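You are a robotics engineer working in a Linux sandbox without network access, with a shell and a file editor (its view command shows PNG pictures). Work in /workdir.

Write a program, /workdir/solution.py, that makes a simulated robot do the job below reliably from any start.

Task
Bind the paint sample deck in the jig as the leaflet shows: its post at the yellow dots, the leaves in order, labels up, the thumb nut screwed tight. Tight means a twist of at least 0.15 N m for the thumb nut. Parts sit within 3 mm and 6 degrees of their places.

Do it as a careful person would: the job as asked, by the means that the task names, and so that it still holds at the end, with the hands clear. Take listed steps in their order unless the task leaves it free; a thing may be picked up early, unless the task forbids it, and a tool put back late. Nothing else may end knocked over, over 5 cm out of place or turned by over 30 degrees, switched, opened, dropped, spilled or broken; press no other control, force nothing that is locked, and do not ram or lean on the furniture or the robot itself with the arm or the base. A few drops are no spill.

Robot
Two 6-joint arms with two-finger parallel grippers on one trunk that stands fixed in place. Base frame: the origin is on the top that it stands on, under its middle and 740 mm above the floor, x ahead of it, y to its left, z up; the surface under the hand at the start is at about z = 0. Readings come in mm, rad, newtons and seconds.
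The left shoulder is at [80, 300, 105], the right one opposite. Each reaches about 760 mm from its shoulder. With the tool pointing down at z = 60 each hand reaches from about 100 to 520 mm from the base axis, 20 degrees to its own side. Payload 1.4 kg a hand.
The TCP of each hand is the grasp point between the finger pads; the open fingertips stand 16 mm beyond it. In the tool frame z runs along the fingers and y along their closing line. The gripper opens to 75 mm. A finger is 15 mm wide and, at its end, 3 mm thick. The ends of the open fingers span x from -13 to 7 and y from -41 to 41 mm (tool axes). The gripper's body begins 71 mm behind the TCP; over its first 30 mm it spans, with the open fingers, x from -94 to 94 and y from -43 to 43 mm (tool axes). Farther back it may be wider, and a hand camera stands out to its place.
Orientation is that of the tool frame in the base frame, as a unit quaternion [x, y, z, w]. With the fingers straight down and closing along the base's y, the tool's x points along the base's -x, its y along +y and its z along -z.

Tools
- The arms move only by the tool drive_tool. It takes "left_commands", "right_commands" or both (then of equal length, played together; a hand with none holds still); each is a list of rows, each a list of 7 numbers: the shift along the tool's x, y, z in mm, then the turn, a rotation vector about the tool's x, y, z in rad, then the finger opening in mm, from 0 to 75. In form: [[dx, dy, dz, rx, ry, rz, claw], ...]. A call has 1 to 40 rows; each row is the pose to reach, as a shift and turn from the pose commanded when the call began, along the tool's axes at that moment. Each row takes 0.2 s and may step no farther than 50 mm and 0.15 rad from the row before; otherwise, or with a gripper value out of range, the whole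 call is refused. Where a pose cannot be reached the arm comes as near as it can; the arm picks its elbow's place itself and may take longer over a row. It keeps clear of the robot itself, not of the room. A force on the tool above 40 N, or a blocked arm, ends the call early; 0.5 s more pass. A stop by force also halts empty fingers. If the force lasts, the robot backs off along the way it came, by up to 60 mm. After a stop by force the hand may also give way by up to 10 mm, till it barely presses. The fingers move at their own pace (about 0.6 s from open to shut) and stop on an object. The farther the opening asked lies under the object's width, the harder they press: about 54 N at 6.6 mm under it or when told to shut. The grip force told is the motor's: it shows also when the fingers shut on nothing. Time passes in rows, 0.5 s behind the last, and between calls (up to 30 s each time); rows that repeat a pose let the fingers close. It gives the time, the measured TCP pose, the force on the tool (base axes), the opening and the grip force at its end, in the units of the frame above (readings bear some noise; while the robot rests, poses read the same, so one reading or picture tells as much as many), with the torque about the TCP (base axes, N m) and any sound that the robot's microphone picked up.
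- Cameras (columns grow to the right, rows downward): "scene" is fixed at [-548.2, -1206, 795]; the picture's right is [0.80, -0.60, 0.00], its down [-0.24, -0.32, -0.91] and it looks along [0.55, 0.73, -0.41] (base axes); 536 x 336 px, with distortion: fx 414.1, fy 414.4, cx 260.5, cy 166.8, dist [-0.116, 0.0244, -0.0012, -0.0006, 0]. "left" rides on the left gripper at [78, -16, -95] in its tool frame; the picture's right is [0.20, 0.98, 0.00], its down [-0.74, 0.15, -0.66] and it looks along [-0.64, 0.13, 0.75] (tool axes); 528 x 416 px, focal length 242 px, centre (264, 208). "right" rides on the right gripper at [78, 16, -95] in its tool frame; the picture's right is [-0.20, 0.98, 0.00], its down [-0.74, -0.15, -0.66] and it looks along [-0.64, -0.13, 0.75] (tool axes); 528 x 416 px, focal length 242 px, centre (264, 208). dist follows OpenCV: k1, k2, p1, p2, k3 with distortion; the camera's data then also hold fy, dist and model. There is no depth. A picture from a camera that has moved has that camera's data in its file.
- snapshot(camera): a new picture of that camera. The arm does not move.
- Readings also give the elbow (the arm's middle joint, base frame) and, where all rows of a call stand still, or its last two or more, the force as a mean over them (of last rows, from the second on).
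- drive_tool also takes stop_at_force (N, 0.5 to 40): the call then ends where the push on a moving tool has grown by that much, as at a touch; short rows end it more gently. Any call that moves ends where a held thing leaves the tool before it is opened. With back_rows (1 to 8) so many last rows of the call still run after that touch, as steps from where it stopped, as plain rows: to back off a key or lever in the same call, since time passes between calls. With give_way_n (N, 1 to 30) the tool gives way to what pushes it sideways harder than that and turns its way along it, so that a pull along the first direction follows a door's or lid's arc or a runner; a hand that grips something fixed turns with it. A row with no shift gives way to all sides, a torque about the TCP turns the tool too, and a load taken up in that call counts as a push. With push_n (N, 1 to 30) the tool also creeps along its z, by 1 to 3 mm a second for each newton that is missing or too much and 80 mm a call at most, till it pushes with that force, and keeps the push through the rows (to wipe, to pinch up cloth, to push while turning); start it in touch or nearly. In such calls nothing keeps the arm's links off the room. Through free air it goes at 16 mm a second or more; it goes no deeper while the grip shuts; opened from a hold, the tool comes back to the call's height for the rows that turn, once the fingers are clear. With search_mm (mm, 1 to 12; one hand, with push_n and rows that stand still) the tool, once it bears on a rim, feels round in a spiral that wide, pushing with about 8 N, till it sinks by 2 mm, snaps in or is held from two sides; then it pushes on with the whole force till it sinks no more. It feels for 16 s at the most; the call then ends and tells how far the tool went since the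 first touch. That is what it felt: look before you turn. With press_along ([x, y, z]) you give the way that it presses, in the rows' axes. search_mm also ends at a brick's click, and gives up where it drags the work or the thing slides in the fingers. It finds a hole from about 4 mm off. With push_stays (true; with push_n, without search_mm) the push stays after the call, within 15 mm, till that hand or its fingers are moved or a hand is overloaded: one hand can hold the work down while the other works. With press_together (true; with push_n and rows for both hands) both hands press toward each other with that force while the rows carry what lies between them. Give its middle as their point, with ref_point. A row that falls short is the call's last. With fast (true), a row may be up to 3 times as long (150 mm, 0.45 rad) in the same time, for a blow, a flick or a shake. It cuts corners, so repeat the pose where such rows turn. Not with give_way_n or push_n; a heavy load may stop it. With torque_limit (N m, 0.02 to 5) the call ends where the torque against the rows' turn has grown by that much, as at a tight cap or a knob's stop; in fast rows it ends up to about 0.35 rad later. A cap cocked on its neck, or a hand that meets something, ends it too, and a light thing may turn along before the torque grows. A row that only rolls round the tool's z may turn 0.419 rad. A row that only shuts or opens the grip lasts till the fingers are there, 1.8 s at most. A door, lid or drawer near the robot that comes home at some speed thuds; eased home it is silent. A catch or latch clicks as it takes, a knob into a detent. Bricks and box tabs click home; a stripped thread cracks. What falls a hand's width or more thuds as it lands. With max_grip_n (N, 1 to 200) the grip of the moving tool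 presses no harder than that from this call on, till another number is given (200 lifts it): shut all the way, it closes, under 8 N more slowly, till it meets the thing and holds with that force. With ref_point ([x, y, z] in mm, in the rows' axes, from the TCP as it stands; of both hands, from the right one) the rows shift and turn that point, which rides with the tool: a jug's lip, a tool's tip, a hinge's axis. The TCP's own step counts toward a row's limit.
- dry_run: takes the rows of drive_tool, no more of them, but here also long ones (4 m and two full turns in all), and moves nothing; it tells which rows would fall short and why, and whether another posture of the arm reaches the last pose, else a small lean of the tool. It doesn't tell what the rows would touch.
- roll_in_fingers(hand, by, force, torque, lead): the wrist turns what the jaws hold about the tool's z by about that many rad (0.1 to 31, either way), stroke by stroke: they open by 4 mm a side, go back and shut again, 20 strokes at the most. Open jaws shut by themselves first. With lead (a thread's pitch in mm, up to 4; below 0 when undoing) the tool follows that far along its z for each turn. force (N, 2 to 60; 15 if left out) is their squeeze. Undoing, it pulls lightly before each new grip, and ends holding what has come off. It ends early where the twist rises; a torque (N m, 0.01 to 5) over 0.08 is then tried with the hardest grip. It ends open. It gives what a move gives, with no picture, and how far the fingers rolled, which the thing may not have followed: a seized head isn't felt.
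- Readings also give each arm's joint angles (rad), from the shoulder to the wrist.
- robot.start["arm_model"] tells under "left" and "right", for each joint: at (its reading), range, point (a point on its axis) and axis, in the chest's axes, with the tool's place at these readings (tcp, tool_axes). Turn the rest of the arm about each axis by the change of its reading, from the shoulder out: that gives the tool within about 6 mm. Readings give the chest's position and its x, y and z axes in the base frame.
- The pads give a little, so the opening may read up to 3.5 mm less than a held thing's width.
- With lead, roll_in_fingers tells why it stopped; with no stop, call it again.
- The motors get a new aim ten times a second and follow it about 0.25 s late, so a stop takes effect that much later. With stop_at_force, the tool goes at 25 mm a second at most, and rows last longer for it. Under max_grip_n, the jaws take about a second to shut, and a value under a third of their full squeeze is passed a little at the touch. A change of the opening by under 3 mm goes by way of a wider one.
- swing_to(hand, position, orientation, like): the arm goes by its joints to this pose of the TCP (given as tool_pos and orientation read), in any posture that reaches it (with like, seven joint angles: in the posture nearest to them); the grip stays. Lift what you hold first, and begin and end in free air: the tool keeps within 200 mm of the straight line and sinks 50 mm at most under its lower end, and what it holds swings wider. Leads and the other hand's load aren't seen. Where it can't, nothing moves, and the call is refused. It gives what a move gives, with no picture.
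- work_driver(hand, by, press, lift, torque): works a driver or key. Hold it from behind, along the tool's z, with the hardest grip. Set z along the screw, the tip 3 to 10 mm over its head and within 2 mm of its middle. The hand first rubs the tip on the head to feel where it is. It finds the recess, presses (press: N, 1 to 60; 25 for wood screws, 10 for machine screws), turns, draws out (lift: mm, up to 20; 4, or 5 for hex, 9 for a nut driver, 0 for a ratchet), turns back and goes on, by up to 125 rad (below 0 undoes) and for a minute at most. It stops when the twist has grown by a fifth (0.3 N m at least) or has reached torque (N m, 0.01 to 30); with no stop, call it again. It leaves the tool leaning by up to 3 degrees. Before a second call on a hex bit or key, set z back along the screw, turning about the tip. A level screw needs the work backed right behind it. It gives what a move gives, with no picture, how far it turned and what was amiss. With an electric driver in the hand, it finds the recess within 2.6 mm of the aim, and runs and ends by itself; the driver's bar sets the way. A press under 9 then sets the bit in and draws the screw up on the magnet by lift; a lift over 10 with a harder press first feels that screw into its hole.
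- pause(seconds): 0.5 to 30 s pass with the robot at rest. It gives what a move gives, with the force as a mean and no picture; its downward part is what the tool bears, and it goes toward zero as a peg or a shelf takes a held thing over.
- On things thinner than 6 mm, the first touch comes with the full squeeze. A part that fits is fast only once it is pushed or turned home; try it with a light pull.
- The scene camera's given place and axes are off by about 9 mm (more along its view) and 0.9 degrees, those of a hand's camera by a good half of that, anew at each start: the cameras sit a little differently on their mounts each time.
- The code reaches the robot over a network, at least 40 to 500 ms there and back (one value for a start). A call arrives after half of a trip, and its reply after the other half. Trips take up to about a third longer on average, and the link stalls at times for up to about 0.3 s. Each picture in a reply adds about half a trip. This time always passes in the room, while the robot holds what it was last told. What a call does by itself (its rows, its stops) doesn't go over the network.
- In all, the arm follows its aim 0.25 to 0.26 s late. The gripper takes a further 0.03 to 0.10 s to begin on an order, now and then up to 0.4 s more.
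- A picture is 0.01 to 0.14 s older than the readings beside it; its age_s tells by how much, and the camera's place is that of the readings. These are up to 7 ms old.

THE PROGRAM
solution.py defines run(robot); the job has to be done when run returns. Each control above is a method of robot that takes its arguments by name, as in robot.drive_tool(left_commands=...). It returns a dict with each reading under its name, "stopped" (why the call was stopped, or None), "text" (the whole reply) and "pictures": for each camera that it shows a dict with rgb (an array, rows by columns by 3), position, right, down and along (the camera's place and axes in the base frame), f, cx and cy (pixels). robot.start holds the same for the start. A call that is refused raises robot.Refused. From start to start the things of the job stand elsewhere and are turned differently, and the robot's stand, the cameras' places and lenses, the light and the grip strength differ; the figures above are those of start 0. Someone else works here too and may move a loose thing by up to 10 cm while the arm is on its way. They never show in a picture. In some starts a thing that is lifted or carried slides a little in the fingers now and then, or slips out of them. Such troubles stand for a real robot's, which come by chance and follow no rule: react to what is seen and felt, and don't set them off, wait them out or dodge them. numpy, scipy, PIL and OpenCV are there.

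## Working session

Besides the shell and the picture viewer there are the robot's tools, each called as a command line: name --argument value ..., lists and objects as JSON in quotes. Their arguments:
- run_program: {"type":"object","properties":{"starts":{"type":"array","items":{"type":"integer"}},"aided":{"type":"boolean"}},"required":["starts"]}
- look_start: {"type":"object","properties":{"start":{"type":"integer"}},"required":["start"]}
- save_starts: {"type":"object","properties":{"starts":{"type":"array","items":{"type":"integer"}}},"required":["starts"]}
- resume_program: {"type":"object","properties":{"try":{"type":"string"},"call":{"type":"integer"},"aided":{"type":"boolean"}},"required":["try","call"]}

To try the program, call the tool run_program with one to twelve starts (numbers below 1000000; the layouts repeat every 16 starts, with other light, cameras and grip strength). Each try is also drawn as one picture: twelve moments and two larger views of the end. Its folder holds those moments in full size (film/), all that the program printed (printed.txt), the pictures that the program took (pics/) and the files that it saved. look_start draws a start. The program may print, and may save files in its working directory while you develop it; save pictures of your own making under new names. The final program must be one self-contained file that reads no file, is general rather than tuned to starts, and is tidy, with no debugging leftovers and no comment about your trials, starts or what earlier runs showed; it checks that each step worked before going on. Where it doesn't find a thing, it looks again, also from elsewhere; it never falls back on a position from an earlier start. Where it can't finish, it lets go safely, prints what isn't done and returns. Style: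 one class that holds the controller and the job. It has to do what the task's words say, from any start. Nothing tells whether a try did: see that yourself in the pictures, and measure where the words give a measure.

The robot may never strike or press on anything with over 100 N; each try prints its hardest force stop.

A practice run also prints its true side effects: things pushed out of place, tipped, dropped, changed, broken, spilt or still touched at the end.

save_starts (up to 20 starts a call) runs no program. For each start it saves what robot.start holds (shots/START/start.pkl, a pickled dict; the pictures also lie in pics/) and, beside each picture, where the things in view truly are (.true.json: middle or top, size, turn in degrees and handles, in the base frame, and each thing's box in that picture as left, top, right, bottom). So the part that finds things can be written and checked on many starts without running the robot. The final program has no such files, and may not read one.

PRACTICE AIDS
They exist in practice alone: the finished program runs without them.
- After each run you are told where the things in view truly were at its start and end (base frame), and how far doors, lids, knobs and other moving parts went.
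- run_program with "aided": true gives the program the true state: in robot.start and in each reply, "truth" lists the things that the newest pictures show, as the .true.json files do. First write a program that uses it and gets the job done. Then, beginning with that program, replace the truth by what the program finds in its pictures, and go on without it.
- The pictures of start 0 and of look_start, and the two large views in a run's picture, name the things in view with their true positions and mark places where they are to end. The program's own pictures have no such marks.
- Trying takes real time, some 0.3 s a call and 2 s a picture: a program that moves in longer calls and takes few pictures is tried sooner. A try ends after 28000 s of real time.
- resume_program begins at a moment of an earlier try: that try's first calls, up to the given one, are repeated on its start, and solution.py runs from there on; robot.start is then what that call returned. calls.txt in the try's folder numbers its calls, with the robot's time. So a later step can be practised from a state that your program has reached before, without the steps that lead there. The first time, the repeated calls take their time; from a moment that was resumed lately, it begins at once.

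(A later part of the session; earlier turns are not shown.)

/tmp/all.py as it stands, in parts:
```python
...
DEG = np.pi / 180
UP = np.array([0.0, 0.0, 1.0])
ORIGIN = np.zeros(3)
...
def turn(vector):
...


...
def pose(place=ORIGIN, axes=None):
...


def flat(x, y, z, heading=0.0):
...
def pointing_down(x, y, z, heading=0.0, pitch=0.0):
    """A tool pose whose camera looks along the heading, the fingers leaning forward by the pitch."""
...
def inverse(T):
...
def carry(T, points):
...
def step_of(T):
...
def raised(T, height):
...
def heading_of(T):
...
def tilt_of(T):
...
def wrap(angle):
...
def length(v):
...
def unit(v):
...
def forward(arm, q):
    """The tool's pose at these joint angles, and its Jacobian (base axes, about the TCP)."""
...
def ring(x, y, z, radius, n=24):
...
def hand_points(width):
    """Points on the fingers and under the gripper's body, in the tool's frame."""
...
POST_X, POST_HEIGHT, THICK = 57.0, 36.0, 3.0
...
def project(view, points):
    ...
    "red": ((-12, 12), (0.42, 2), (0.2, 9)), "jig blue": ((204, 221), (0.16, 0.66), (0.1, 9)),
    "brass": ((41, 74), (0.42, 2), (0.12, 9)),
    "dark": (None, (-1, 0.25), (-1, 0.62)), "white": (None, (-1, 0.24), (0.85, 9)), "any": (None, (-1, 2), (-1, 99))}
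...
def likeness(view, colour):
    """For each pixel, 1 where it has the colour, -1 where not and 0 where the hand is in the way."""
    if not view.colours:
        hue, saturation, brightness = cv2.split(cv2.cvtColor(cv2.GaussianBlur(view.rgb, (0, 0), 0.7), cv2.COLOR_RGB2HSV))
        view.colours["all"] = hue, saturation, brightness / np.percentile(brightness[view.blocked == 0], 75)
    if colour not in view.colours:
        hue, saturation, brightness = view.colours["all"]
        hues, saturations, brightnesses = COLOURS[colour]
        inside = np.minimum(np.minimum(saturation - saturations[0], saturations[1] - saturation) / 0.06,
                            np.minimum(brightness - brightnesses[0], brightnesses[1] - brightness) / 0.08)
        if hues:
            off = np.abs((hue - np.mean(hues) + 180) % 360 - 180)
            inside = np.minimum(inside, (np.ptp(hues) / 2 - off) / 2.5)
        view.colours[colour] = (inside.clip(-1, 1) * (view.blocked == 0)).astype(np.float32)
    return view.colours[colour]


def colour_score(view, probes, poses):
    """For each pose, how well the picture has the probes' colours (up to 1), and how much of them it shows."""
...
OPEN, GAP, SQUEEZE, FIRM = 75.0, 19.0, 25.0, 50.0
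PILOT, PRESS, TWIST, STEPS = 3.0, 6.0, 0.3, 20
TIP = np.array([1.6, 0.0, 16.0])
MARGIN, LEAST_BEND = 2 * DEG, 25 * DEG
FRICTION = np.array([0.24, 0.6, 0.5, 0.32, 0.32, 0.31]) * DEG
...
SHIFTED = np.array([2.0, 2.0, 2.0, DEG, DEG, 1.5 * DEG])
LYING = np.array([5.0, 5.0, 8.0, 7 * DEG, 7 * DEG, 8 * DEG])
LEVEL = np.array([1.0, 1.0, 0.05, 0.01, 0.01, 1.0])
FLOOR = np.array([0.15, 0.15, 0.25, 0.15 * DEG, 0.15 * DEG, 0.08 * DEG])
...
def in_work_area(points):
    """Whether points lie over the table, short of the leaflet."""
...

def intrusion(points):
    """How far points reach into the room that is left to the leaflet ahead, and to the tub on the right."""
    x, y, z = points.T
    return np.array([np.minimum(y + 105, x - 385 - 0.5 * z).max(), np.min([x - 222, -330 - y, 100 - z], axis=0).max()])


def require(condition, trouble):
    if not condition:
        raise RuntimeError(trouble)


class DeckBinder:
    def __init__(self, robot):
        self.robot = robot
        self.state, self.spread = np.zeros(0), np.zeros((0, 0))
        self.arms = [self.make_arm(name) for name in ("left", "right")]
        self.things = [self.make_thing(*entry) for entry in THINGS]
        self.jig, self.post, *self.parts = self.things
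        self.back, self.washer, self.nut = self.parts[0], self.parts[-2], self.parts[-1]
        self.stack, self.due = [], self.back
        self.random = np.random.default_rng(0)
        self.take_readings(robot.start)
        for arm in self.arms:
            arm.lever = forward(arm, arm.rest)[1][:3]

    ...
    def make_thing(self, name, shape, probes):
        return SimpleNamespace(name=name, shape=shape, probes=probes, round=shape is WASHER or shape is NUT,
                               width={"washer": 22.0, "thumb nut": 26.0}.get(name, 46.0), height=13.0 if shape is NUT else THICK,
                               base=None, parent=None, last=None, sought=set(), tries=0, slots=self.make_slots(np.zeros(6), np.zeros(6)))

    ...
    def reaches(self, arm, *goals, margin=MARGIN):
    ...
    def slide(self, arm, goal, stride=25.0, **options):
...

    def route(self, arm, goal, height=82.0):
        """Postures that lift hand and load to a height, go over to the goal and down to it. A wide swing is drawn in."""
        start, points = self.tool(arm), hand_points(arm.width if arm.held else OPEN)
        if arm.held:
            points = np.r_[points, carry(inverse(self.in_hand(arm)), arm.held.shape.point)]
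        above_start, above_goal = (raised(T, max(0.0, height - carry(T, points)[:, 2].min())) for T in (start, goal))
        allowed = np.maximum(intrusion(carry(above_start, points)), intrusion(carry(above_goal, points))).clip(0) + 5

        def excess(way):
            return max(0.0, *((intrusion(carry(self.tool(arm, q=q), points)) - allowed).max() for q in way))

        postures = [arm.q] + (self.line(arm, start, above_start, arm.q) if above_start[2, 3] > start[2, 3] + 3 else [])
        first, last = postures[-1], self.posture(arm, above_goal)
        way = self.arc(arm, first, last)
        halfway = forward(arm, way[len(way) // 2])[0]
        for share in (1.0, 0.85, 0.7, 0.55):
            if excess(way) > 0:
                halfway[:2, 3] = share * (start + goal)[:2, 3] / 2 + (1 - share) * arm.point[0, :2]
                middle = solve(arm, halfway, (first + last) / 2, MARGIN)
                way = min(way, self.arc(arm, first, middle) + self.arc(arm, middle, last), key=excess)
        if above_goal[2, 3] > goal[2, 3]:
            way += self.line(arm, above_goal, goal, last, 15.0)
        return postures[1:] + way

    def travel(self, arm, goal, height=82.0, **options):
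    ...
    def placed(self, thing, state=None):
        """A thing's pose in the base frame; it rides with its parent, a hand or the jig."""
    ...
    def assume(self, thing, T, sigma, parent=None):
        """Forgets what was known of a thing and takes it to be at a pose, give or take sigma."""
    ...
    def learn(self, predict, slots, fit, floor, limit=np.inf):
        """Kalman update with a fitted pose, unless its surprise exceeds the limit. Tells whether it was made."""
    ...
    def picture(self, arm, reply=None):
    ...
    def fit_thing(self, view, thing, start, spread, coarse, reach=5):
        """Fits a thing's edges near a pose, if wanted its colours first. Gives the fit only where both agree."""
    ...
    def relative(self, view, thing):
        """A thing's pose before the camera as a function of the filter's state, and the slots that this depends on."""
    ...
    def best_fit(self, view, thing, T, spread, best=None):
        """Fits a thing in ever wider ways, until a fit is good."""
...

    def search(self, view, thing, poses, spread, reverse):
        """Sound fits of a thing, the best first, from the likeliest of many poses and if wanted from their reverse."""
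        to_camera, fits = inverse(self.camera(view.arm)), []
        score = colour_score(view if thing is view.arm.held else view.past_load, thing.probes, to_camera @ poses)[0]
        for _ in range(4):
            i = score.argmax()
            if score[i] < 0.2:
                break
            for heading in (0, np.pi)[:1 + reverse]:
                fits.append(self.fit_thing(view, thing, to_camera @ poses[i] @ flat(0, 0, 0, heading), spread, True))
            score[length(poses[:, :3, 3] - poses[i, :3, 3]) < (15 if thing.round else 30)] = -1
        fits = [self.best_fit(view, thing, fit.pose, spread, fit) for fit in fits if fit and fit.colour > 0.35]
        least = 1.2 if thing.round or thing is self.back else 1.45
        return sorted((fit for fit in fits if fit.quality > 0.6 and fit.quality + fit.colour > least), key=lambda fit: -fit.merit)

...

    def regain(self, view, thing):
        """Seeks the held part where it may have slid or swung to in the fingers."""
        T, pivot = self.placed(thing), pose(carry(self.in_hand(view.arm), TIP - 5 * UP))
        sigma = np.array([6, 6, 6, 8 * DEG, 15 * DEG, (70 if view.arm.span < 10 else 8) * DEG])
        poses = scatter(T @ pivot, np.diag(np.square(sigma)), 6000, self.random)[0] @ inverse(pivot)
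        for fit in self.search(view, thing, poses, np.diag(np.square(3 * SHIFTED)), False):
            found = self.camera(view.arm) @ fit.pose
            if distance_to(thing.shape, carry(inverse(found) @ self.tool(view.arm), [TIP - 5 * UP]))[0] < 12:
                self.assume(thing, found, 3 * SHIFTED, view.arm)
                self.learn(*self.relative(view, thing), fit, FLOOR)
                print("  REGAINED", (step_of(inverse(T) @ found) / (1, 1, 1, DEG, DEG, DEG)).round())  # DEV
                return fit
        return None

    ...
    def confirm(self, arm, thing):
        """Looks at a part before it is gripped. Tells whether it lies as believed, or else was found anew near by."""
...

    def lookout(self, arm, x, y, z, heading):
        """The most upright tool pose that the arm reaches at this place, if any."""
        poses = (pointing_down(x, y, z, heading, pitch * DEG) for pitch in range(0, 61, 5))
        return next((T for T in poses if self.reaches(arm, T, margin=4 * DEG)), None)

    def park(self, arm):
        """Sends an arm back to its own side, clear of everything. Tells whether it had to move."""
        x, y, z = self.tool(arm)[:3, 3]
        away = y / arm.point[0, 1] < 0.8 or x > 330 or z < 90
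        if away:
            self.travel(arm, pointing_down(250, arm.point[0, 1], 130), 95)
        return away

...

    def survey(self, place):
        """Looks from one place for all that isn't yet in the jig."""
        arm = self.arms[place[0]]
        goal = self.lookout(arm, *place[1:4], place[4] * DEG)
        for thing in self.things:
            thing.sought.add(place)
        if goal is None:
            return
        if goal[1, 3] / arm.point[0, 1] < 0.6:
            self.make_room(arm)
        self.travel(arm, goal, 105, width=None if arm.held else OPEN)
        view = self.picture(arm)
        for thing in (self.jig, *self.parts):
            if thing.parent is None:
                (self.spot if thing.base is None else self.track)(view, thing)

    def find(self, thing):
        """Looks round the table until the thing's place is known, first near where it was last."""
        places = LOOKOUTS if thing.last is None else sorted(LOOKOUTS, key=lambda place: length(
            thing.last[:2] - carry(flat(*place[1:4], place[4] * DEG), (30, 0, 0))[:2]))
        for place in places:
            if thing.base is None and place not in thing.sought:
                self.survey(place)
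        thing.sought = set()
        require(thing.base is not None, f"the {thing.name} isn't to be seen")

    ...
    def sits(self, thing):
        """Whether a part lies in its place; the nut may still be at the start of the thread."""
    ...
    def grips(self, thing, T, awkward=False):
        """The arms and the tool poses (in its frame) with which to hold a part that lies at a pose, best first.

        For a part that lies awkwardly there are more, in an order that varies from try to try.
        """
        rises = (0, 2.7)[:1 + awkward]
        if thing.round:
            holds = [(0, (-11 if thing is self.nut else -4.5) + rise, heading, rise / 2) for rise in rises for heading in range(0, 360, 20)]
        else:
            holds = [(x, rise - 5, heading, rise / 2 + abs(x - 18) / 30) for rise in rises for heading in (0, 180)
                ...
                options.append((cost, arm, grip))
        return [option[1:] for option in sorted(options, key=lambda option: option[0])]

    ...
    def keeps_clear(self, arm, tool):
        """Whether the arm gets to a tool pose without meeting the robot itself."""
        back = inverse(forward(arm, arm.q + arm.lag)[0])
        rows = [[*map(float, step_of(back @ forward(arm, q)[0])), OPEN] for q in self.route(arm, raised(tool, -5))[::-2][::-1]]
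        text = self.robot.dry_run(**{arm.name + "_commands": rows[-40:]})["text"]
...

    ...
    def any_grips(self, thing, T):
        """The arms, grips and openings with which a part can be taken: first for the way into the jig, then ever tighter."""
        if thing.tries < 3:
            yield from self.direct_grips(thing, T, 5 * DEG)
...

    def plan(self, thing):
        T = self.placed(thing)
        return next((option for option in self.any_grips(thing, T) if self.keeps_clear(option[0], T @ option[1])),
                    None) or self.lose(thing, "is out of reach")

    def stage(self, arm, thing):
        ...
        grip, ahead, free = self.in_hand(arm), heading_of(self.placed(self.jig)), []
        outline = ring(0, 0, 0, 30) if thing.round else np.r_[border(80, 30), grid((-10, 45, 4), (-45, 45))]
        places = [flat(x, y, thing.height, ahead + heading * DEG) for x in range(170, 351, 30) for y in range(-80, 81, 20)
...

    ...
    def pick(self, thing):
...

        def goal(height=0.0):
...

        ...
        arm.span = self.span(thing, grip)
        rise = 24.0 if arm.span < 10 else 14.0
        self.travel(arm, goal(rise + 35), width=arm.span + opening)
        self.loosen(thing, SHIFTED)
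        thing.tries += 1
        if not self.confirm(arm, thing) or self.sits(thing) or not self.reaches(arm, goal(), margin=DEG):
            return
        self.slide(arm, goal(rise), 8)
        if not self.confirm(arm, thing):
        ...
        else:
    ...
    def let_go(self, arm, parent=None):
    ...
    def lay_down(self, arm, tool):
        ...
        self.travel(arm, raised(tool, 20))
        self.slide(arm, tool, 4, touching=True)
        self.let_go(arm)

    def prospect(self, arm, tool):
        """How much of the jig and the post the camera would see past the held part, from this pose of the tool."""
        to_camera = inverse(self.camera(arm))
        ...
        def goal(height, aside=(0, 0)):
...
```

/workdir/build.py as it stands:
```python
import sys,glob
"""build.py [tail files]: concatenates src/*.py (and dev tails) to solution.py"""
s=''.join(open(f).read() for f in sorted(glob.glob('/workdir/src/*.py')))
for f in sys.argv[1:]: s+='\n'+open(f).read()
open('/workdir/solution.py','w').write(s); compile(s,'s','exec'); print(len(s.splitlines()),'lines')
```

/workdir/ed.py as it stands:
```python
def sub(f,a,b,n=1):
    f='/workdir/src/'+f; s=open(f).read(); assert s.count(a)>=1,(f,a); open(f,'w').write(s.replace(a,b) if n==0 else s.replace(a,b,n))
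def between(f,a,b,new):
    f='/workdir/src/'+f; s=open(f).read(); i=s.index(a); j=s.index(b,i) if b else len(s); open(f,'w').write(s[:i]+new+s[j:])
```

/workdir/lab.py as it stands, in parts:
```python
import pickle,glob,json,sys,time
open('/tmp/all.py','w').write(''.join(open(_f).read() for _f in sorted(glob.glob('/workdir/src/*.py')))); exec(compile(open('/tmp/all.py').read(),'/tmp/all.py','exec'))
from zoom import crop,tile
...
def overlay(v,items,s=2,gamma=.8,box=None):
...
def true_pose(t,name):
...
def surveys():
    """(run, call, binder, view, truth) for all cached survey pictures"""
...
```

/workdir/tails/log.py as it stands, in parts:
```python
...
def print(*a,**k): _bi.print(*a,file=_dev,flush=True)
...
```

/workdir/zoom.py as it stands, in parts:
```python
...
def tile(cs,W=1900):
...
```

```bash
cd /workdir && cat >> ed.py <<'E'
import glob
def S(a,b,n=1):
    fs=[f.split('/')[-1] for f in sorted(glob.glob('/workdir/src/*.py')) if a in open(f).read()]; assert fs,a
    for f in fs[:1 if n==1 else None]: sub(f,a,b,n)
def B(a,b,new):
    fs=[f.split('/')[-1] for f in sorted(glob.glob('/workdir/src/*.py')) if a in open(f).read()]; assert fs,a; between(fs[0],a,b,new)
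E
cat > /tmp/e7.py <<'E'
import sys; sys.path.insert(0,'/workdir')
from ed import *
S('"brass": ((41, 74), (0.42, 2), (0.12, 9))','"brass": ((41.5, 76), (0.3, 2), (0.12, 9))')
S('''        if hues:
''','''        if colour == "brass":  # it is yellower than wood, or else deeper in colour
            hue = hue + 30 * (saturation - 0.55)
        if hues:
''')
S('''TIP = np.array([1.6, 0.0, 16.0])
''','''TIP, PAD = np.array([1.6, 0.0, 16.0]), np.array([1.6, 0.0, 11.0])
''')
S('TIP - 5 * UP','PAD',0)
B('def intrusion(points)','def require','')
S('''        self.stack, self.due = [], self.back
''','''        self.stack, self.due, self.tub_x = [], self.back, 222.0
''')
S('intrusion(','self.intrusion(',0)
S('''    def route(self''','''    def intrusion(self, points):
        """How far points reach into the room that is left to the leaflet ahead, and to the tub on the right."""
        x, y, z = points.T
        return np.array([np.minimum(y + 105, x - 385 - 0.5 * z).max(), np.min([x - self.tub_x, -330 - y, 100 - z], axis=0).max()])

    def route(self''')
S('sought=set(), tries=0,','sought=set(), rounds=0, tries=0,')
B('    def search(self','    def regain','''    def search(self, view, thing, poses, spread, variants):
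        """Sound fits of a thing, the best first, from variants of the likeliest of many poses."""
        to_camera, fits = inverse(self.camera(view.arm)), []
        score = colour_score(view if thing is view.arm.held else view.past_load, thing.probes, to_camera @ poses)[0]
        for _ in range(4):
            i = score.argmax()
            if score[i] < 0.2:
                break
            fits += [self.fit_thing(view, thing, to_camera @ poses[i] @ variant, spread, True) for variant in variants]
            score[length(poses[:, :3, 3] - poses[i, :3, 3]) < (15 if thing.round else 30)] = -1
        fits = sorted((fit for fit in fits if fit and fit.colour > 0.35), key=lambda fit: -fit.merit)
        fits = [self.best_fit(view, thing, fit.pose, spread, fit) for fit in fits[:4]]
        least = (1.2 if thing.round or thing is self.back else 1.45) - 0.1 * min(thing.rounds, 2)
        return sorted((fit for fit in fits if fit.quality > 0.6 and fit.quality + fit.colour > least), key=lambda fit: -fit.merit)

    def spot(self, view, thing):
        """Seeks a thing anywhere on the table in this picture. The nut, and a part that was lost, may lie aslant."""
        colour, _, points = thing.probes[0]
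        v, u = np.nonzero(cv2.blur(likeness(view.past_load, colour), (3, 3)) > 0.5)
        camera, height = self.camera(view.arm), 0.0 if thing is self.jig else 16.0
        rays = np.c_[(np.c_[u, v] - view.centre) / view.f, np.ones(len(u))] @ camera[:3, :3].T
        rays /= np.minimum(rays[:, 2:], -1e-3)
        ways = rays * (height + points[0, 2] - camera[2, 3])
        near = np.flatnonzero((length(ways) < (350 if thing.round else 480)) & in_work_area(camera[:3, 3] + ways))
        if len(near) < 25:
            return False
        n, lost = 2500 if thing.round else 8000, thing.last is not None and thing is not self.jig
        aslant = lost * (self.random.random(n) < 0.7)
        axes = Rotation.from_rotvec(np.outer(self.random.uniform(-np.pi, np.pi, n), UP)) * Rotation.from_rotvec(
            self.random.normal(size=(n, 3)) * np.outer(aslant * (not thing.round), (20 * DEG, 10 * DEG, 0)))
        heights = height + points[0, 2] + aslant * self.random.uniform(-12, 50, n)
        poses = np.tile(np.eye(4), (n, 1, 1))
        poses[:, :3, :3] = axes.as_matrix()
        poses[:, :3, 3] = camera[:3, 3] + rays[self.random.choice(near, n)] * (heights - camera[2, 3])[:, None] - axes.apply(
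            points[self.random.integers(len(points), size=n)])
        variants = [np.eye(4), flat(0, 0, 0, 0 if thing.round else np.pi)]
        if thing is self.nut or (lost and thing.round):
            variants += [pose(-5 * UP, turn(axis)) @ pose(5 * UP) for axis in ring(0, 0, 0, 35 * DEG, 6)]
        sigma = LYING * LEVEL if thing is self.jig else LYING * (1, 1, 1, 2, 2, 1) if lost and not thing.round else LYING
        for fit in self.search(view, thing, poses, np.diag(np.square(sigma + SHIFTED * 2)), variants):
            T = camera @ fit.pose
            if unit(fit.pose[:3, 3]) @ fit.pose[:3, 2] < -0.35 and in_work_area(T[:3, 3]) and -15 < T[2, 3] < 90 and tilt_of(T) < 60 * DEG:
                mark, shown = colour_score(view.past_load, thing.probes[-1:], fit.pose[None])
                marked = mark > -0.7 * shown - 0.01 and (thing.rounds or shown > 0.45 * abs(thing.probes[-1][1]))
                lean = 1 + 1.5 * (lost or thing is self.nut)
                self.assume(thing, flat(*T[:2, 3], height, heading_of(T)), sigma * (3, 3, 1 + 2 * lost, lean, lean, 1))
                if fit.shown > 0.6 and marked and self.learn(*self.relative(view, thing), fit, FLOOR, 25):
                    return True
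                thing.base = None
                break
        return False

''')
S('np.diag(np.square(3 * SHIFTED)), False)','np.diag(np.square(3 * SHIFTED)), [np.eye(4)])')
B('    def lookout(self','    def park','''    def lookout(self, arm, x, y, z, heading):
        """The most upright tool pose that the arm reaches at this place, if any."""
        axis = np.cross(unit((x, y, 0) - arm.point[0] * (1, 1, 0)), UP)
        poses = (pose((x, y, z), turn(axis * lean * DEG)) @ pointing_down(0, 0, 0, heading * DEG) for lean in range(0, 61, 5))
        return next((T for T in poses if self.intrusion(carry(T, hand_points(OPEN))).max() < 0 and self.reaches(
            arm, T, margin=4 * DEG)), None)

''')
S('''    def survey(self, place):
        """Looks from one place for all that isn't yet in the jig."""''','''    def survey(self, place, stray):
        """Looks for all that isn't yet in the jig from one place, or from somewhere near it."""''')
S('goal = self.lookout(arm, *place[1:4], place[4] * DEG)','goal = self.lookout(arm, *place[1:] + stray * self.random.uniform(-1, 1, 4) * (40, 40, 15, 25))')
S('self.survey(place)','self.survey(place, thing.rounds > 0)')
S('''        thing.sought = set()
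        require''','''        thing.sought, thing.rounds = set(), thing.rounds + 1 if thing.base is None else 0
        require''')
# grips
B('        rises = (0, 2.7)','        return [option[1:]','''        rises, steepest = (0, 2.7)[:1 + awkward], 65 if awkward and thing is self.nut else 35
        if thing.round:
            holds = [(0, (-6 if thing is self.nut else 0.5) + rise, heading, rise / 2) for rise in rises for heading in range(0, 360, 20)]
        else:
            holds = [(x, rise, heading, rise / 2 + abs(x - 18) / 30) for rise in rises for heading in (0, 180)
                     for x in (18, 34, 0, -20, -40, 52, -56, 70, -70)[:None if awkward else 1]]
        if thing is self.back:
            holds += [(POST_X, 25, heading, np.cos(heading * DEG) ** 2 - 1.5) for heading in range(0, 360, 20)]
        inward, hand, options = unit((self.placed(self.jig) - T)[:2, 3]), hand_points(thing.width + GAP)[::5], []
        for arm, (x, z, heading, cost), pitch in itertools.product(self.arms, holds, range(-steepest * awkward, steepest + 1, 5)):
            grip = pointing_down(x, 0, z, heading * DEG, pitch * DEG) @ pose(-PAD)
            tool = T @ grip
            stretch, body, camera = length(carry(tool, [ORIGIN, -90 * UP, arm.mount[:3, 3]])[:, :2] - arm.point[0, :2])
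            if stretch < 620 and tool[1, 3] / arm.point[0, 1] > -0.5 and tool[2, 2] < -0.7:
                cost += stretch / 100 + abs(pitch - 9) / 10 + 8 * abs(tool[2, 1]) + tool[:2, 0] @ inward
                cost += self.intrusion(carry(tool, hand)).clip(0).sum() / 15 + (max(0, 145 - body) + max(0, 88 - camera)) / 5
                options.append((cost + awkward * thing.tries * self.random.random(), arm, grip))
''')
S('''        back = inverse(forward(arm, arm.q + arm.lag)[0])
        rows = [[*map(float, step_of(back @ forward(arm, q)[0])), OPEN] for q in self.route(arm, raised(tool, -5))[::-2][::-1]]''',
'''        back, worst = inverse(forward(arm, arm.q + arm.lag)[0]), pose(5 * unit(arm.point[0] - 200 * UP - tool[:3, 3])) @ tool
        rows = [[*map(float, step_of(back @ forward(arm, q)[0])), OPEN] for q in self.route(arm, worst)[::-2][::-1]]''')
S('if thing.tries < 3:','if thing.tries % 4 < 3:')
S('''        T = self.placed(thing)
        return next((option''','''        T = self.placed(thing)
        if T[1, 3] < -335 and T[0, 3] < 260:  # the tub can't begin where a part lies
            self.tub_x = max(self.tub_x, T[0, 3] + 25)
        return next((option''')
S('''        outline = ring(0, 0, 0, 30)''','''        if thing.round:  # it rights itself when it's put down a little aslant
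            pitch = np.clip(np.arctan2(-grip[2, 0], -grip[2, 2]) - 10 * DEG, -25 * DEG, 25 * DEG)
            grip = grip @ pose(PAD, turn((0, pitch, 0))) @ pose(-PAD)
        outline = ring(0, 0, 0, 30)''')
S('''        self.slide(arm, tool, 4, touching=True)
        self.let_go(arm)
''','''        self.slide(arm, tool, 4, touching=True)
        thing, T = arm.held, self.placed(arm.held)
        self.let_go(arm)
        self.assume(thing, flat(*T[:3, 3], heading_of(T)), LYING / 2)
''')
S('''        self.travel(arm, goal(rise + 35), width=arm.span + opening)
''','''        planned, rise = goal(), 24.0 if arm.span < 10 else 14.0
        self.travel(arm, goal(rise + 35), width=arm.span + opening)
''')
S('''        rise = 24.0 if arm.span < 10 else 14.0
''','')
S('''        if not self.confirm(arm, thing) or self.sits(thing) or not self.reaches(arm, goal(), margin=DEG):
            return
''','''        if not self.confirm(arm, thing) or self.sits(thing):
            return
        if length(step_of(inverse(planned) @ goal()) / np.repeat((30, 15 * DEG), 3)) > 1 or not self.reaches(arm, goal(), margin=DEG):
            return
''')
E
python3 /tmp/e7.py && cat > t35.py <<'E'
from lab import *
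name=sys.argv[1]; t0=time.time(); n=0
for run,c,b,v,tr in surveys():
    if name not in tr: continue
    t=next(t for t in b.things if t.name==name); T=true_pose(tr[name],name); tc=inverse(b.camera(v.arm))
    vis=colour_score(v,t.probes,(tc@T)[None])[1][0]>0.8 and length((tc@T)[:3,3])<(330 if t.round else 420)
    res=[]; st=b.state.copy(),b.spread.copy()
    for k in range(3 if vis else 1):
        t.rounds=int(sys.argv[2]); t.base=None; b.state,b.spread=st[0].copy(),st[1].copy(); n+=1
        if b.spot(v,t):
            P=b.placed(t); e=length((P-T)[:2,3]); bad=e>35 or (not t.round and abs(wrap(heading_of(P)-heading_of(T)))>.4)
            res.append('FALSE%s'%P[:3,3].round() if bad else '%d/%d'%(e,tilt_of(P)/DEG))
        else: res.append('-')
    if vis or res!=['-']: print(run[1:3]+run[9:]+':%d'%c,*res,end=' | ')
print('\n',(time.time()-t0)/n)
E
timeout 550 python3 t35.py "thumb nut" 0 > /tmp/o1 & timeout 550 python3 t35.py "back cover" 0; wait; cat /tmp/o1
```

```text
22208:8 - - - | 22212:6 7/1 7/1 7/1 | 22212:25 7/2 7/2 - | 22212:44 9/1 7/1 7/1 | 22214:4 5/1 5/1 5/1 | 22214:6 - - - | 22214:8 4/2 3/2 3/2 | 22215:10 3/1 3/2 3/2 | 22219:4 9/9 9/8 9/9 | 23320:4 19/3 | 23324:6 6/1 6/1 6/1 | 23327:10 4/2 4/2 4/2 | 23329:4 4/1 | 23331:4 8/9 9/9 8/9 | 23335:10 12/6 12/6 12/6 | 24320:4 20/3 | 24320:8 - - - | 24322:6 10/3 10/2 10/3 | 24323:8 4/5 4/5 4/5 | 24324:6 10/1 6/1 6/1 | 24325:4 1/2 1/2 1/2 | 24325:6 7/0 7/0 7/0 | 24327:10 4/2 4/2 4/2 | 24328:6 13/0 - 13/0 | 24329:6 3/1 3/1 3/1 | 24329:8 3/2 3/2 3/2 | 24329:12 7/1 7/1 7/1 | 24330:6 14/0 14/0 13/0 | 24330:8 1/0 1/0 1/0 | 24331:4 9/10 8/9 9/9 | 24331:8 6/9 6/9 6/9 | 24334:6 15/6 - 15/6 | 24335:10 12/6 12/6 12/6 | 
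 0.18811334900677523
22208:6 14/7 14/6 13/6 | 22212:6 13/3 13/3 13/3 | 22212:10 11/14 11/15 12/15 | 22212:12 5/2 | 22212:25 13/2 13/2 13/2 | 22212:29 11/16 11/14 11/16 | 22212:31 7/3 | 22212:44 13/2 12/2 13/3 | 22212:48 11/16 11/17 12/16 | 22212:50 6/2 | 22214:6 5/1 5/0 5/0 | 22215:6 4/15 4/14 5/16 | 22215:10 7/2 7/2 7/5 | 22219:6 11/2 11/2 11/2 | 23324:6 12/2 12/3 12/3 | 23327:6 5/16 5/13 4/10 | 23327:10 7/8 8/3 7/9 | 23335:6 15/33 15/33 15/33 | 24320:6 12/6 12/8 12/6 | 24320:10 26/19 26/18 26/19 | 24322:6 14/31 14/30 17/30 | 24323:6 14/28 10/2 9/3 | 24324:6 12/2 12/2 12/2 | 24324:10 11/15 11/17 11/15 | 24325:6 3/1 6/21 6/21 | 24327:6 5/16 5/16 4/14 | 24327:10 8/4 8/4 8/4 | 24328:6 12/3 13/3 13/4 | 24329:6 - 4/35 2/21 | 24330:6 5/16 5/17 6/16 | 24331:6 11/1 11/1 11/2 | 24334:6 - - - | 24334:10 15/2 15/2 14/1 | 24335:6 14/33 14/33 14/33 | 
 0.26918297527945617
```

```bash
cd /workdir && cat > t36.py <<'E'
from lab import *
name=sys.argv[1]; want=sys.argv[2:]; ims=[]
for run,c,b,v,tr in surveys():
    key=run[1:3]+run[9:]+':%d'%c
    if key not in want: continue
    t=next(t for t in b.things if t.name==name); cam=b.camera(v.arm); ff=b.fit_thing; got=[]
    def spy(*a,**k):
        f=ff(*a,**k)
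        if f: got.append(f)
        return f
    b.fit_thing=spy; b.spot(v,t); b.fit_thing=ff; T=true_pose(tr[name],name); print(key,end=' '); seen=[]
    for f in sorted(got,key=lambda f:-f.merit):
        P=cam@f.pose
        if length((P-T)[:2,3])<35 and all(length(P[:3,2]-s)>.12 for s in seen):
            seen.append(P[:3,2]); print('[t%d z%d q%.2f c%.2f m%.2f]'%(tilt_of(P)/DEG,P[2,3],f.quality,f.colour,f.merit),end=' ')
            if len(seen)<3:
                u=v.size-project(v,f.pose[:3,3]); ims.append(cv2.resize(overlay(v,[(t.shape,f.pose,f)],5,box=(u[0]-25,u[1]-25,u[0]+25,u[1]+25)),(250,250)))
    print()
while len(ims)%6: ims.append(0*ims[0])
cv2.imwrite('v/a.png',np.vstack([np.hstack(ims[i:i+6]) for i in range(0,len(ims),6)]))
E
timeout 300 python3 t36.py "thumb nut" 24322:6 24323:6 24325:6 24327:6 24324:10 24329:6 24330:6 24335:6 24334:6
```

```text
24322:6 [t32 z15 q0.90 c1.00 m0.60] [t32 z12 q0.85 c0.99 m0.54] [t5 z24 q0.84 c1.00 m0.54] [t26 z9 q0.73 c1.00 m0.43] [t21 z15 q0.72 c1.00 m0.42] [t18 z18 q0.66 c0.99 m0.36] [t18 z15 q0.54 c0.78 m0.18] 
24323:6 [t29 z6 q0.88 c1.00 m0.58] [t30 z6 q0.88 c0.99 m0.58] [t6 z18 q0.87 c1.00 m0.57] [t10 z15 q0.81 c0.99 m0.51] [t26 z3 q0.59 c0.99 m0.29] 
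24324:10 [t17 z8 q0.98 c0.98 m0.67] [t2 z11 q0.92 c0.96 m0.60] [t9 z12 q0.87 c0.96 m0.54] [t30 z11 q0.79 c0.95 m0.47] [t20 z1 q0.67 c0.97 m0.36] [t31 z0 q0.60 c0.94 m0.28] [t18 z9 q0.54 c0.96 m0.23] 
24325:6 [t1 z19 q0.91 c1.00 m0.61] [t21 z9 q0.85 c1.00 m0.55] [t25 z7 q0.80 c0.99 m0.50] [t37 z17 q0.76 c0.97 m0.45] [t24 z21 q0.58 c1.00 m0.28] [t24 z8 q0.54 c1.00 m0.24] [t17 z19 q0.52 c1.00 m0.22] 
24327:6 [t17 z19 q0.96 c1.00 m0.66] [t16 z19 q0.96 c1.00 m0.66] [t23 z19 q0.96 c1.00 m0.66] [t11 z19 q0.93 c1.00 m0.63] [t2 z22 q0.89 c1.00 m0.58] [t22 z10 q0.54 c1.00 m0.24] [t25 z10 q0.53 c1.00 m0.23] 
24329:6 [t37 z7 q0.81 c0.64 m0.33] [t17 z-2 q0.56 c0.88 m0.22] [t13 z7 q0.55 c0.88 m0.22] [t37 z-2 q0.56 c0.85 m0.22] [t24 z1 q0.56 c0.85 m0.21] [t25 z13 q0.54 c0.88 m0.21] 
24330:6 [t16 z11 q0.99 c1.00 m0.69] [t33 z15 q0.65 c1.00 m0.35] [t32 z14 q0.63 c1.00 m0.33] [t37 z9 q0.59 c0.99 m0.29] [t32 z11 q0.57 c0.99 m0.26] [t30 z9 q0.53 c1.00 m0.23] [t21 z14 q0.51 c0.99 m0.21] 
24334:6 [t2 z19 q0.94 c0.24 m0.15] 
24335:6 [t34 z15 q0.96 c0.98 m0.64] [t21 z24 q0.64 c0.94 m0.32] [t11 z24 q0.57 c0.94 m0.25] [t38 z15 q0.55 c0.97 m0.24] [t29 z14 q0.55 c0.94 m0.24] [t23 z18 q0.52 c0.94 m0.21] 
```

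View /workdir/v/a.png

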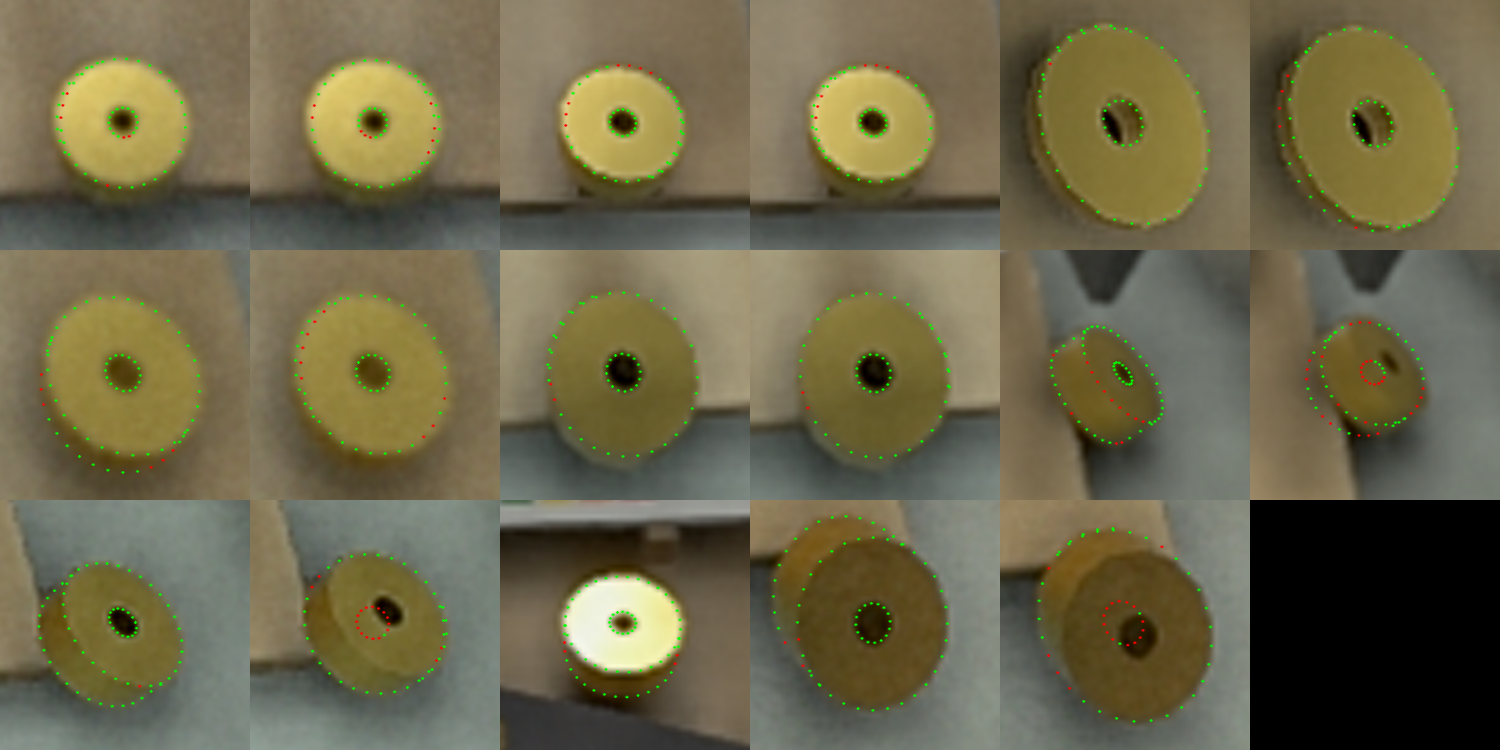

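```bash
cd /workdir && cat > /tmp/e8.py <<'E'
import sys; sys.path.insert(0,'/workdir')
from ed import *
S('''        fit.merit = (fit.quality - 0.3) * fit.colour * np.sqrt(shown)
''','''        aslant = thing.round * min(1.0, tilt_of(inverse(to_camera) @ fit.pose) / (16 * DEG)) ** 2
        fit.merit = (fit.quality - 0.3) * fit.colour * np.sqrt(shown) * (1 - 0.25 * aslant)
''')
S('''        if colour == "brass":  # it is yellower than wood, or else deeper in colour
            hue = hue + 30 * (saturation - 0.55)
        if hues:
            off = np.abs((hue - np.mean(hues) + 180) % 360 - 180)
            inside = np.minimum(inside, (np.ptp(hues) / 2 - off) / 2.5)
''','''        if hues:
            off = hue - np.mean(hues) + (colour == "brass") * 30 * (saturation - 0.55)
            inside = np.minimum(inside, (np.ptp(hues) / 2 - np.abs((off + 180) % 360 - 180)) / 2.5)
        if colour == "brass":
            inside = np.maximum(inside, (view.rgb[..., 1] - 244) / 8)
''')
S('''(1 is that of the picture's lighter parts).
''','''(1 is that of the picture's lighter parts).
# Brass is told from wood as being yellower or else deeper in colour, and it may glare.
''')
E
python3 /tmp/e8.py; timeout 550 python3 t35.py "thumb nut" 0 > /tmp/o1 & timeout 550 python3 t35.py "thumb nut" 2 | tr '|' '\n' | grep -E "FALSE|-"; wait; cat /tmp/o1
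```

```text
 24329:6 - 4/35 2/21 
 24334:6 14/2 FALSE[ 319. -236.   10.] 14/2 
22208:6 14/6 14/6 15/7 | 22212:6 13/3 12/2 13/2 | 22212:10 12/3 12/3 12/3 | 22212:12 5/2 | 22212:25 13/2 13/0 13/2 | 22212:29 12/3 12/3 12/3 | 22212:31 6/2 | 22212:44 12/3 13/2 13/2 | 22212:48 13/3 13/3 13/4 | 22212:50 6/2 | 22214:6 5/1 5/0 5/0 | 22215:6 4/3 4/2 4/3 | 22215:10 7/2 7/2 7/6 | 22219:6 11/2 11/2 11/2 | 23324:6 12/2 12/2 12/2 | 23327:6 4/9 4/0 4/10 | 23327:10 8/3 8/3 8/3 | 23335:6 15/33 15/33 15/33 | 24320:6 12/6 12/6 12/6 | 24320:10 26/7 26/6 26/6 | 24322:6 11/6 11/7 11/5 | 24323:6 10/2 10/2 9/2 | 24324:6 12/2 12/2 12/2 | 24324:10 12/1 11/11 12/3 | 24325:6 3/1 4/1 3/1 | 24327:6 4/3 4/2 4/2 | 24327:10 8/4 8/4 8/4 | 24328:6 12/3 13/3 13/4 | 24329:6 - 4/35 2/21 | 24330:6 5/16 5/17 6/16 | 24331:6 11/1 11/1 11/1 | 24334:6 14/2 - 14/2 | 24334:10 14/2 15/2 15/2 | 24335:6 14/33 14/33 14/33 | 
 0.2852503003921101
```

```bash
cd /workdir && (timeout 550 python3 t35.py "washer" 0; timeout 550 python3 t35.py "washer" 2 | tr '|' '\n' | grep -E "FALSE")> /tmp/o1 & (timeout 550 python3 t35.py "back cover" 2;  timeout 550 python3 t35.py "yellow leaf" 2 )| tr '|' '\n' | grep -E "FALSE|-"; wait; cat /tmp/o1
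```

```text
 22212:25 7/2 7/2 - 
 22214:6 - - - 
 24328:6 13/0 - 13/0 
 24334:6 15/6 - 15/6 
 22219:4 - 9/2 9/2 
 24320:4 12/2 FALSE[ 515. -233.   24.] 12/2 
 24331:4 - 13/2 13/2 
22208:4 12/1 | 22208:6 11/3 11/3 11/2 | 22212:6 12/1 12/1 13/0 | 22212:10 13/3 13/3 13/2 | 22212:12 9/1 8/1 9/1 | 22212:25 12/3 12/3 12/3 | 22212:29 13/3 13/4 13/3 | 22212:31 9/2 9/2 11/7 | 22212:44 12/1 12/2 12/1 | 22212:48 14/3 13/4 13/4 | 22212:50 9/2 9/2 9/2 | 22214:6 4/1 4/2 4/1 | 22215:6 4/3 5/6 4/4 | 22215:10 9/8 9/7 9/7 | 22219:6 12/1 12/1 12/1 | 23324:6 12/0 11/1 11/0 | 23327:6 4/7 4/7 4/7 | 23327:10 7/2 7/3 7/2 | 23335:6 10/3 10/2 9/1 | 23335:10 12/7 11/7 11/7 | 24320:6 10/3 9/4 10/3 | 24320:10 22/7 23/4 22/6 | 24320:12 21/4 21/3 22/8 | 24322:6 8/4 8/3 8/3 | 24323:6 9/1 9/1 9/1 | 24324:6 11/1 11/2 11/1 | 24324:10 13/3 13/3 12/6 | 24325:6 9/6 9/6 9/5 | 24327:6 5/8 4/6 3/5 | 24327:10 7/4 8/7 7/2 | 24328:6 11/2 11/3 11/2 | 24329:6 5/0 6/0 5/1 | 24329:10 5/3 5/3 5/2 | 24329:12 10/1 10/1 10/1 | 24330:6 5/0 5/0 5/0 | 24330:10 8/4 8/4 8/3 | 24331:6 10/2 11/2 11/2 | 24334:6 13/3 13/3 13/2 | 24334:10 13/2 13/2 14/2 | 24335:6 10/5 11/6 10/5 | 24335:10 11/7 11/8 10/3 | 
 0.1214465869599907
```

```bash
cd /workdir && cat > /tmp/e9.py <<'E'
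import sys; sys.path.insert(0,'/workdir')
from ed import *
S('''        if fit and (thing.round or thing is self.back or fit.quality > 0.85 - 0.05 * thing.tries):
''','''        if fit and fit.quality > (0.6 if thing in (self.back, self.washer) else 0.85) - 0.05 * thing.tries:
''')
E
python3 /tmp/e9.py; grep -n "thing in \|in self.stack\|in (self" src/*.py | head -20; python3 build.py tails/log.py tails/j3.py; cat ovw.sh
```

```text
src/62_track.py:4:        others = [(other.shape, to_camera @ self.placed(other)) for other in (self.jig, self.due)
src/62_track.py:31:        """Fits a thing in ever wider ways, until a fit is good."""
src/62_track.py:42:        """Finds a thing in the picture near where it is expected, and learns from that."""
src/62_track.py:125:            if part is thing or (part.parent is thing and part not in self.stack):
src/70_find.py:6:        if fit and fit.quality > (0.6 if thing in (self.back, self.washer) else 0.85) - 0.05 * thing.tries:
src/70_find.py:35:        for thing in self.things:
src/70_find.py:43:        for thing in (self.jig, *self.parts):
src/72_plan.py:63:        return [other for other in (self.jig, *self.parts[len(self.stack):]) if other.base is not None and other is not thing]
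src/74_hand.py:83:        fits = [self.track(view, thing) if thing.base is not None else None for thing in (self.due, self.jig, self.post)]
src/74_hand.py:263:            if thing in self.stack:
src/74_hand.py:273:            print("Not done:", ", ".join(part.name for part in self.parts if part not in self.stack))
1453 lines
#!/bin/bash
for r in "$@"; do for d in runs/$r*; do echo "=== $d"; grep -E "^[a-zA-Z]|Trouble|MISS|STOP|REFUSED|REGAINED|EXCESS|stage" $d/dev.txt | uniq -c | cut -c6-150 | awk '/ call [0-9]+ t /{printf "%s %s | ", $2, $(NF-4); next} {print}' | head -${N:-40}; echo; done; done
```

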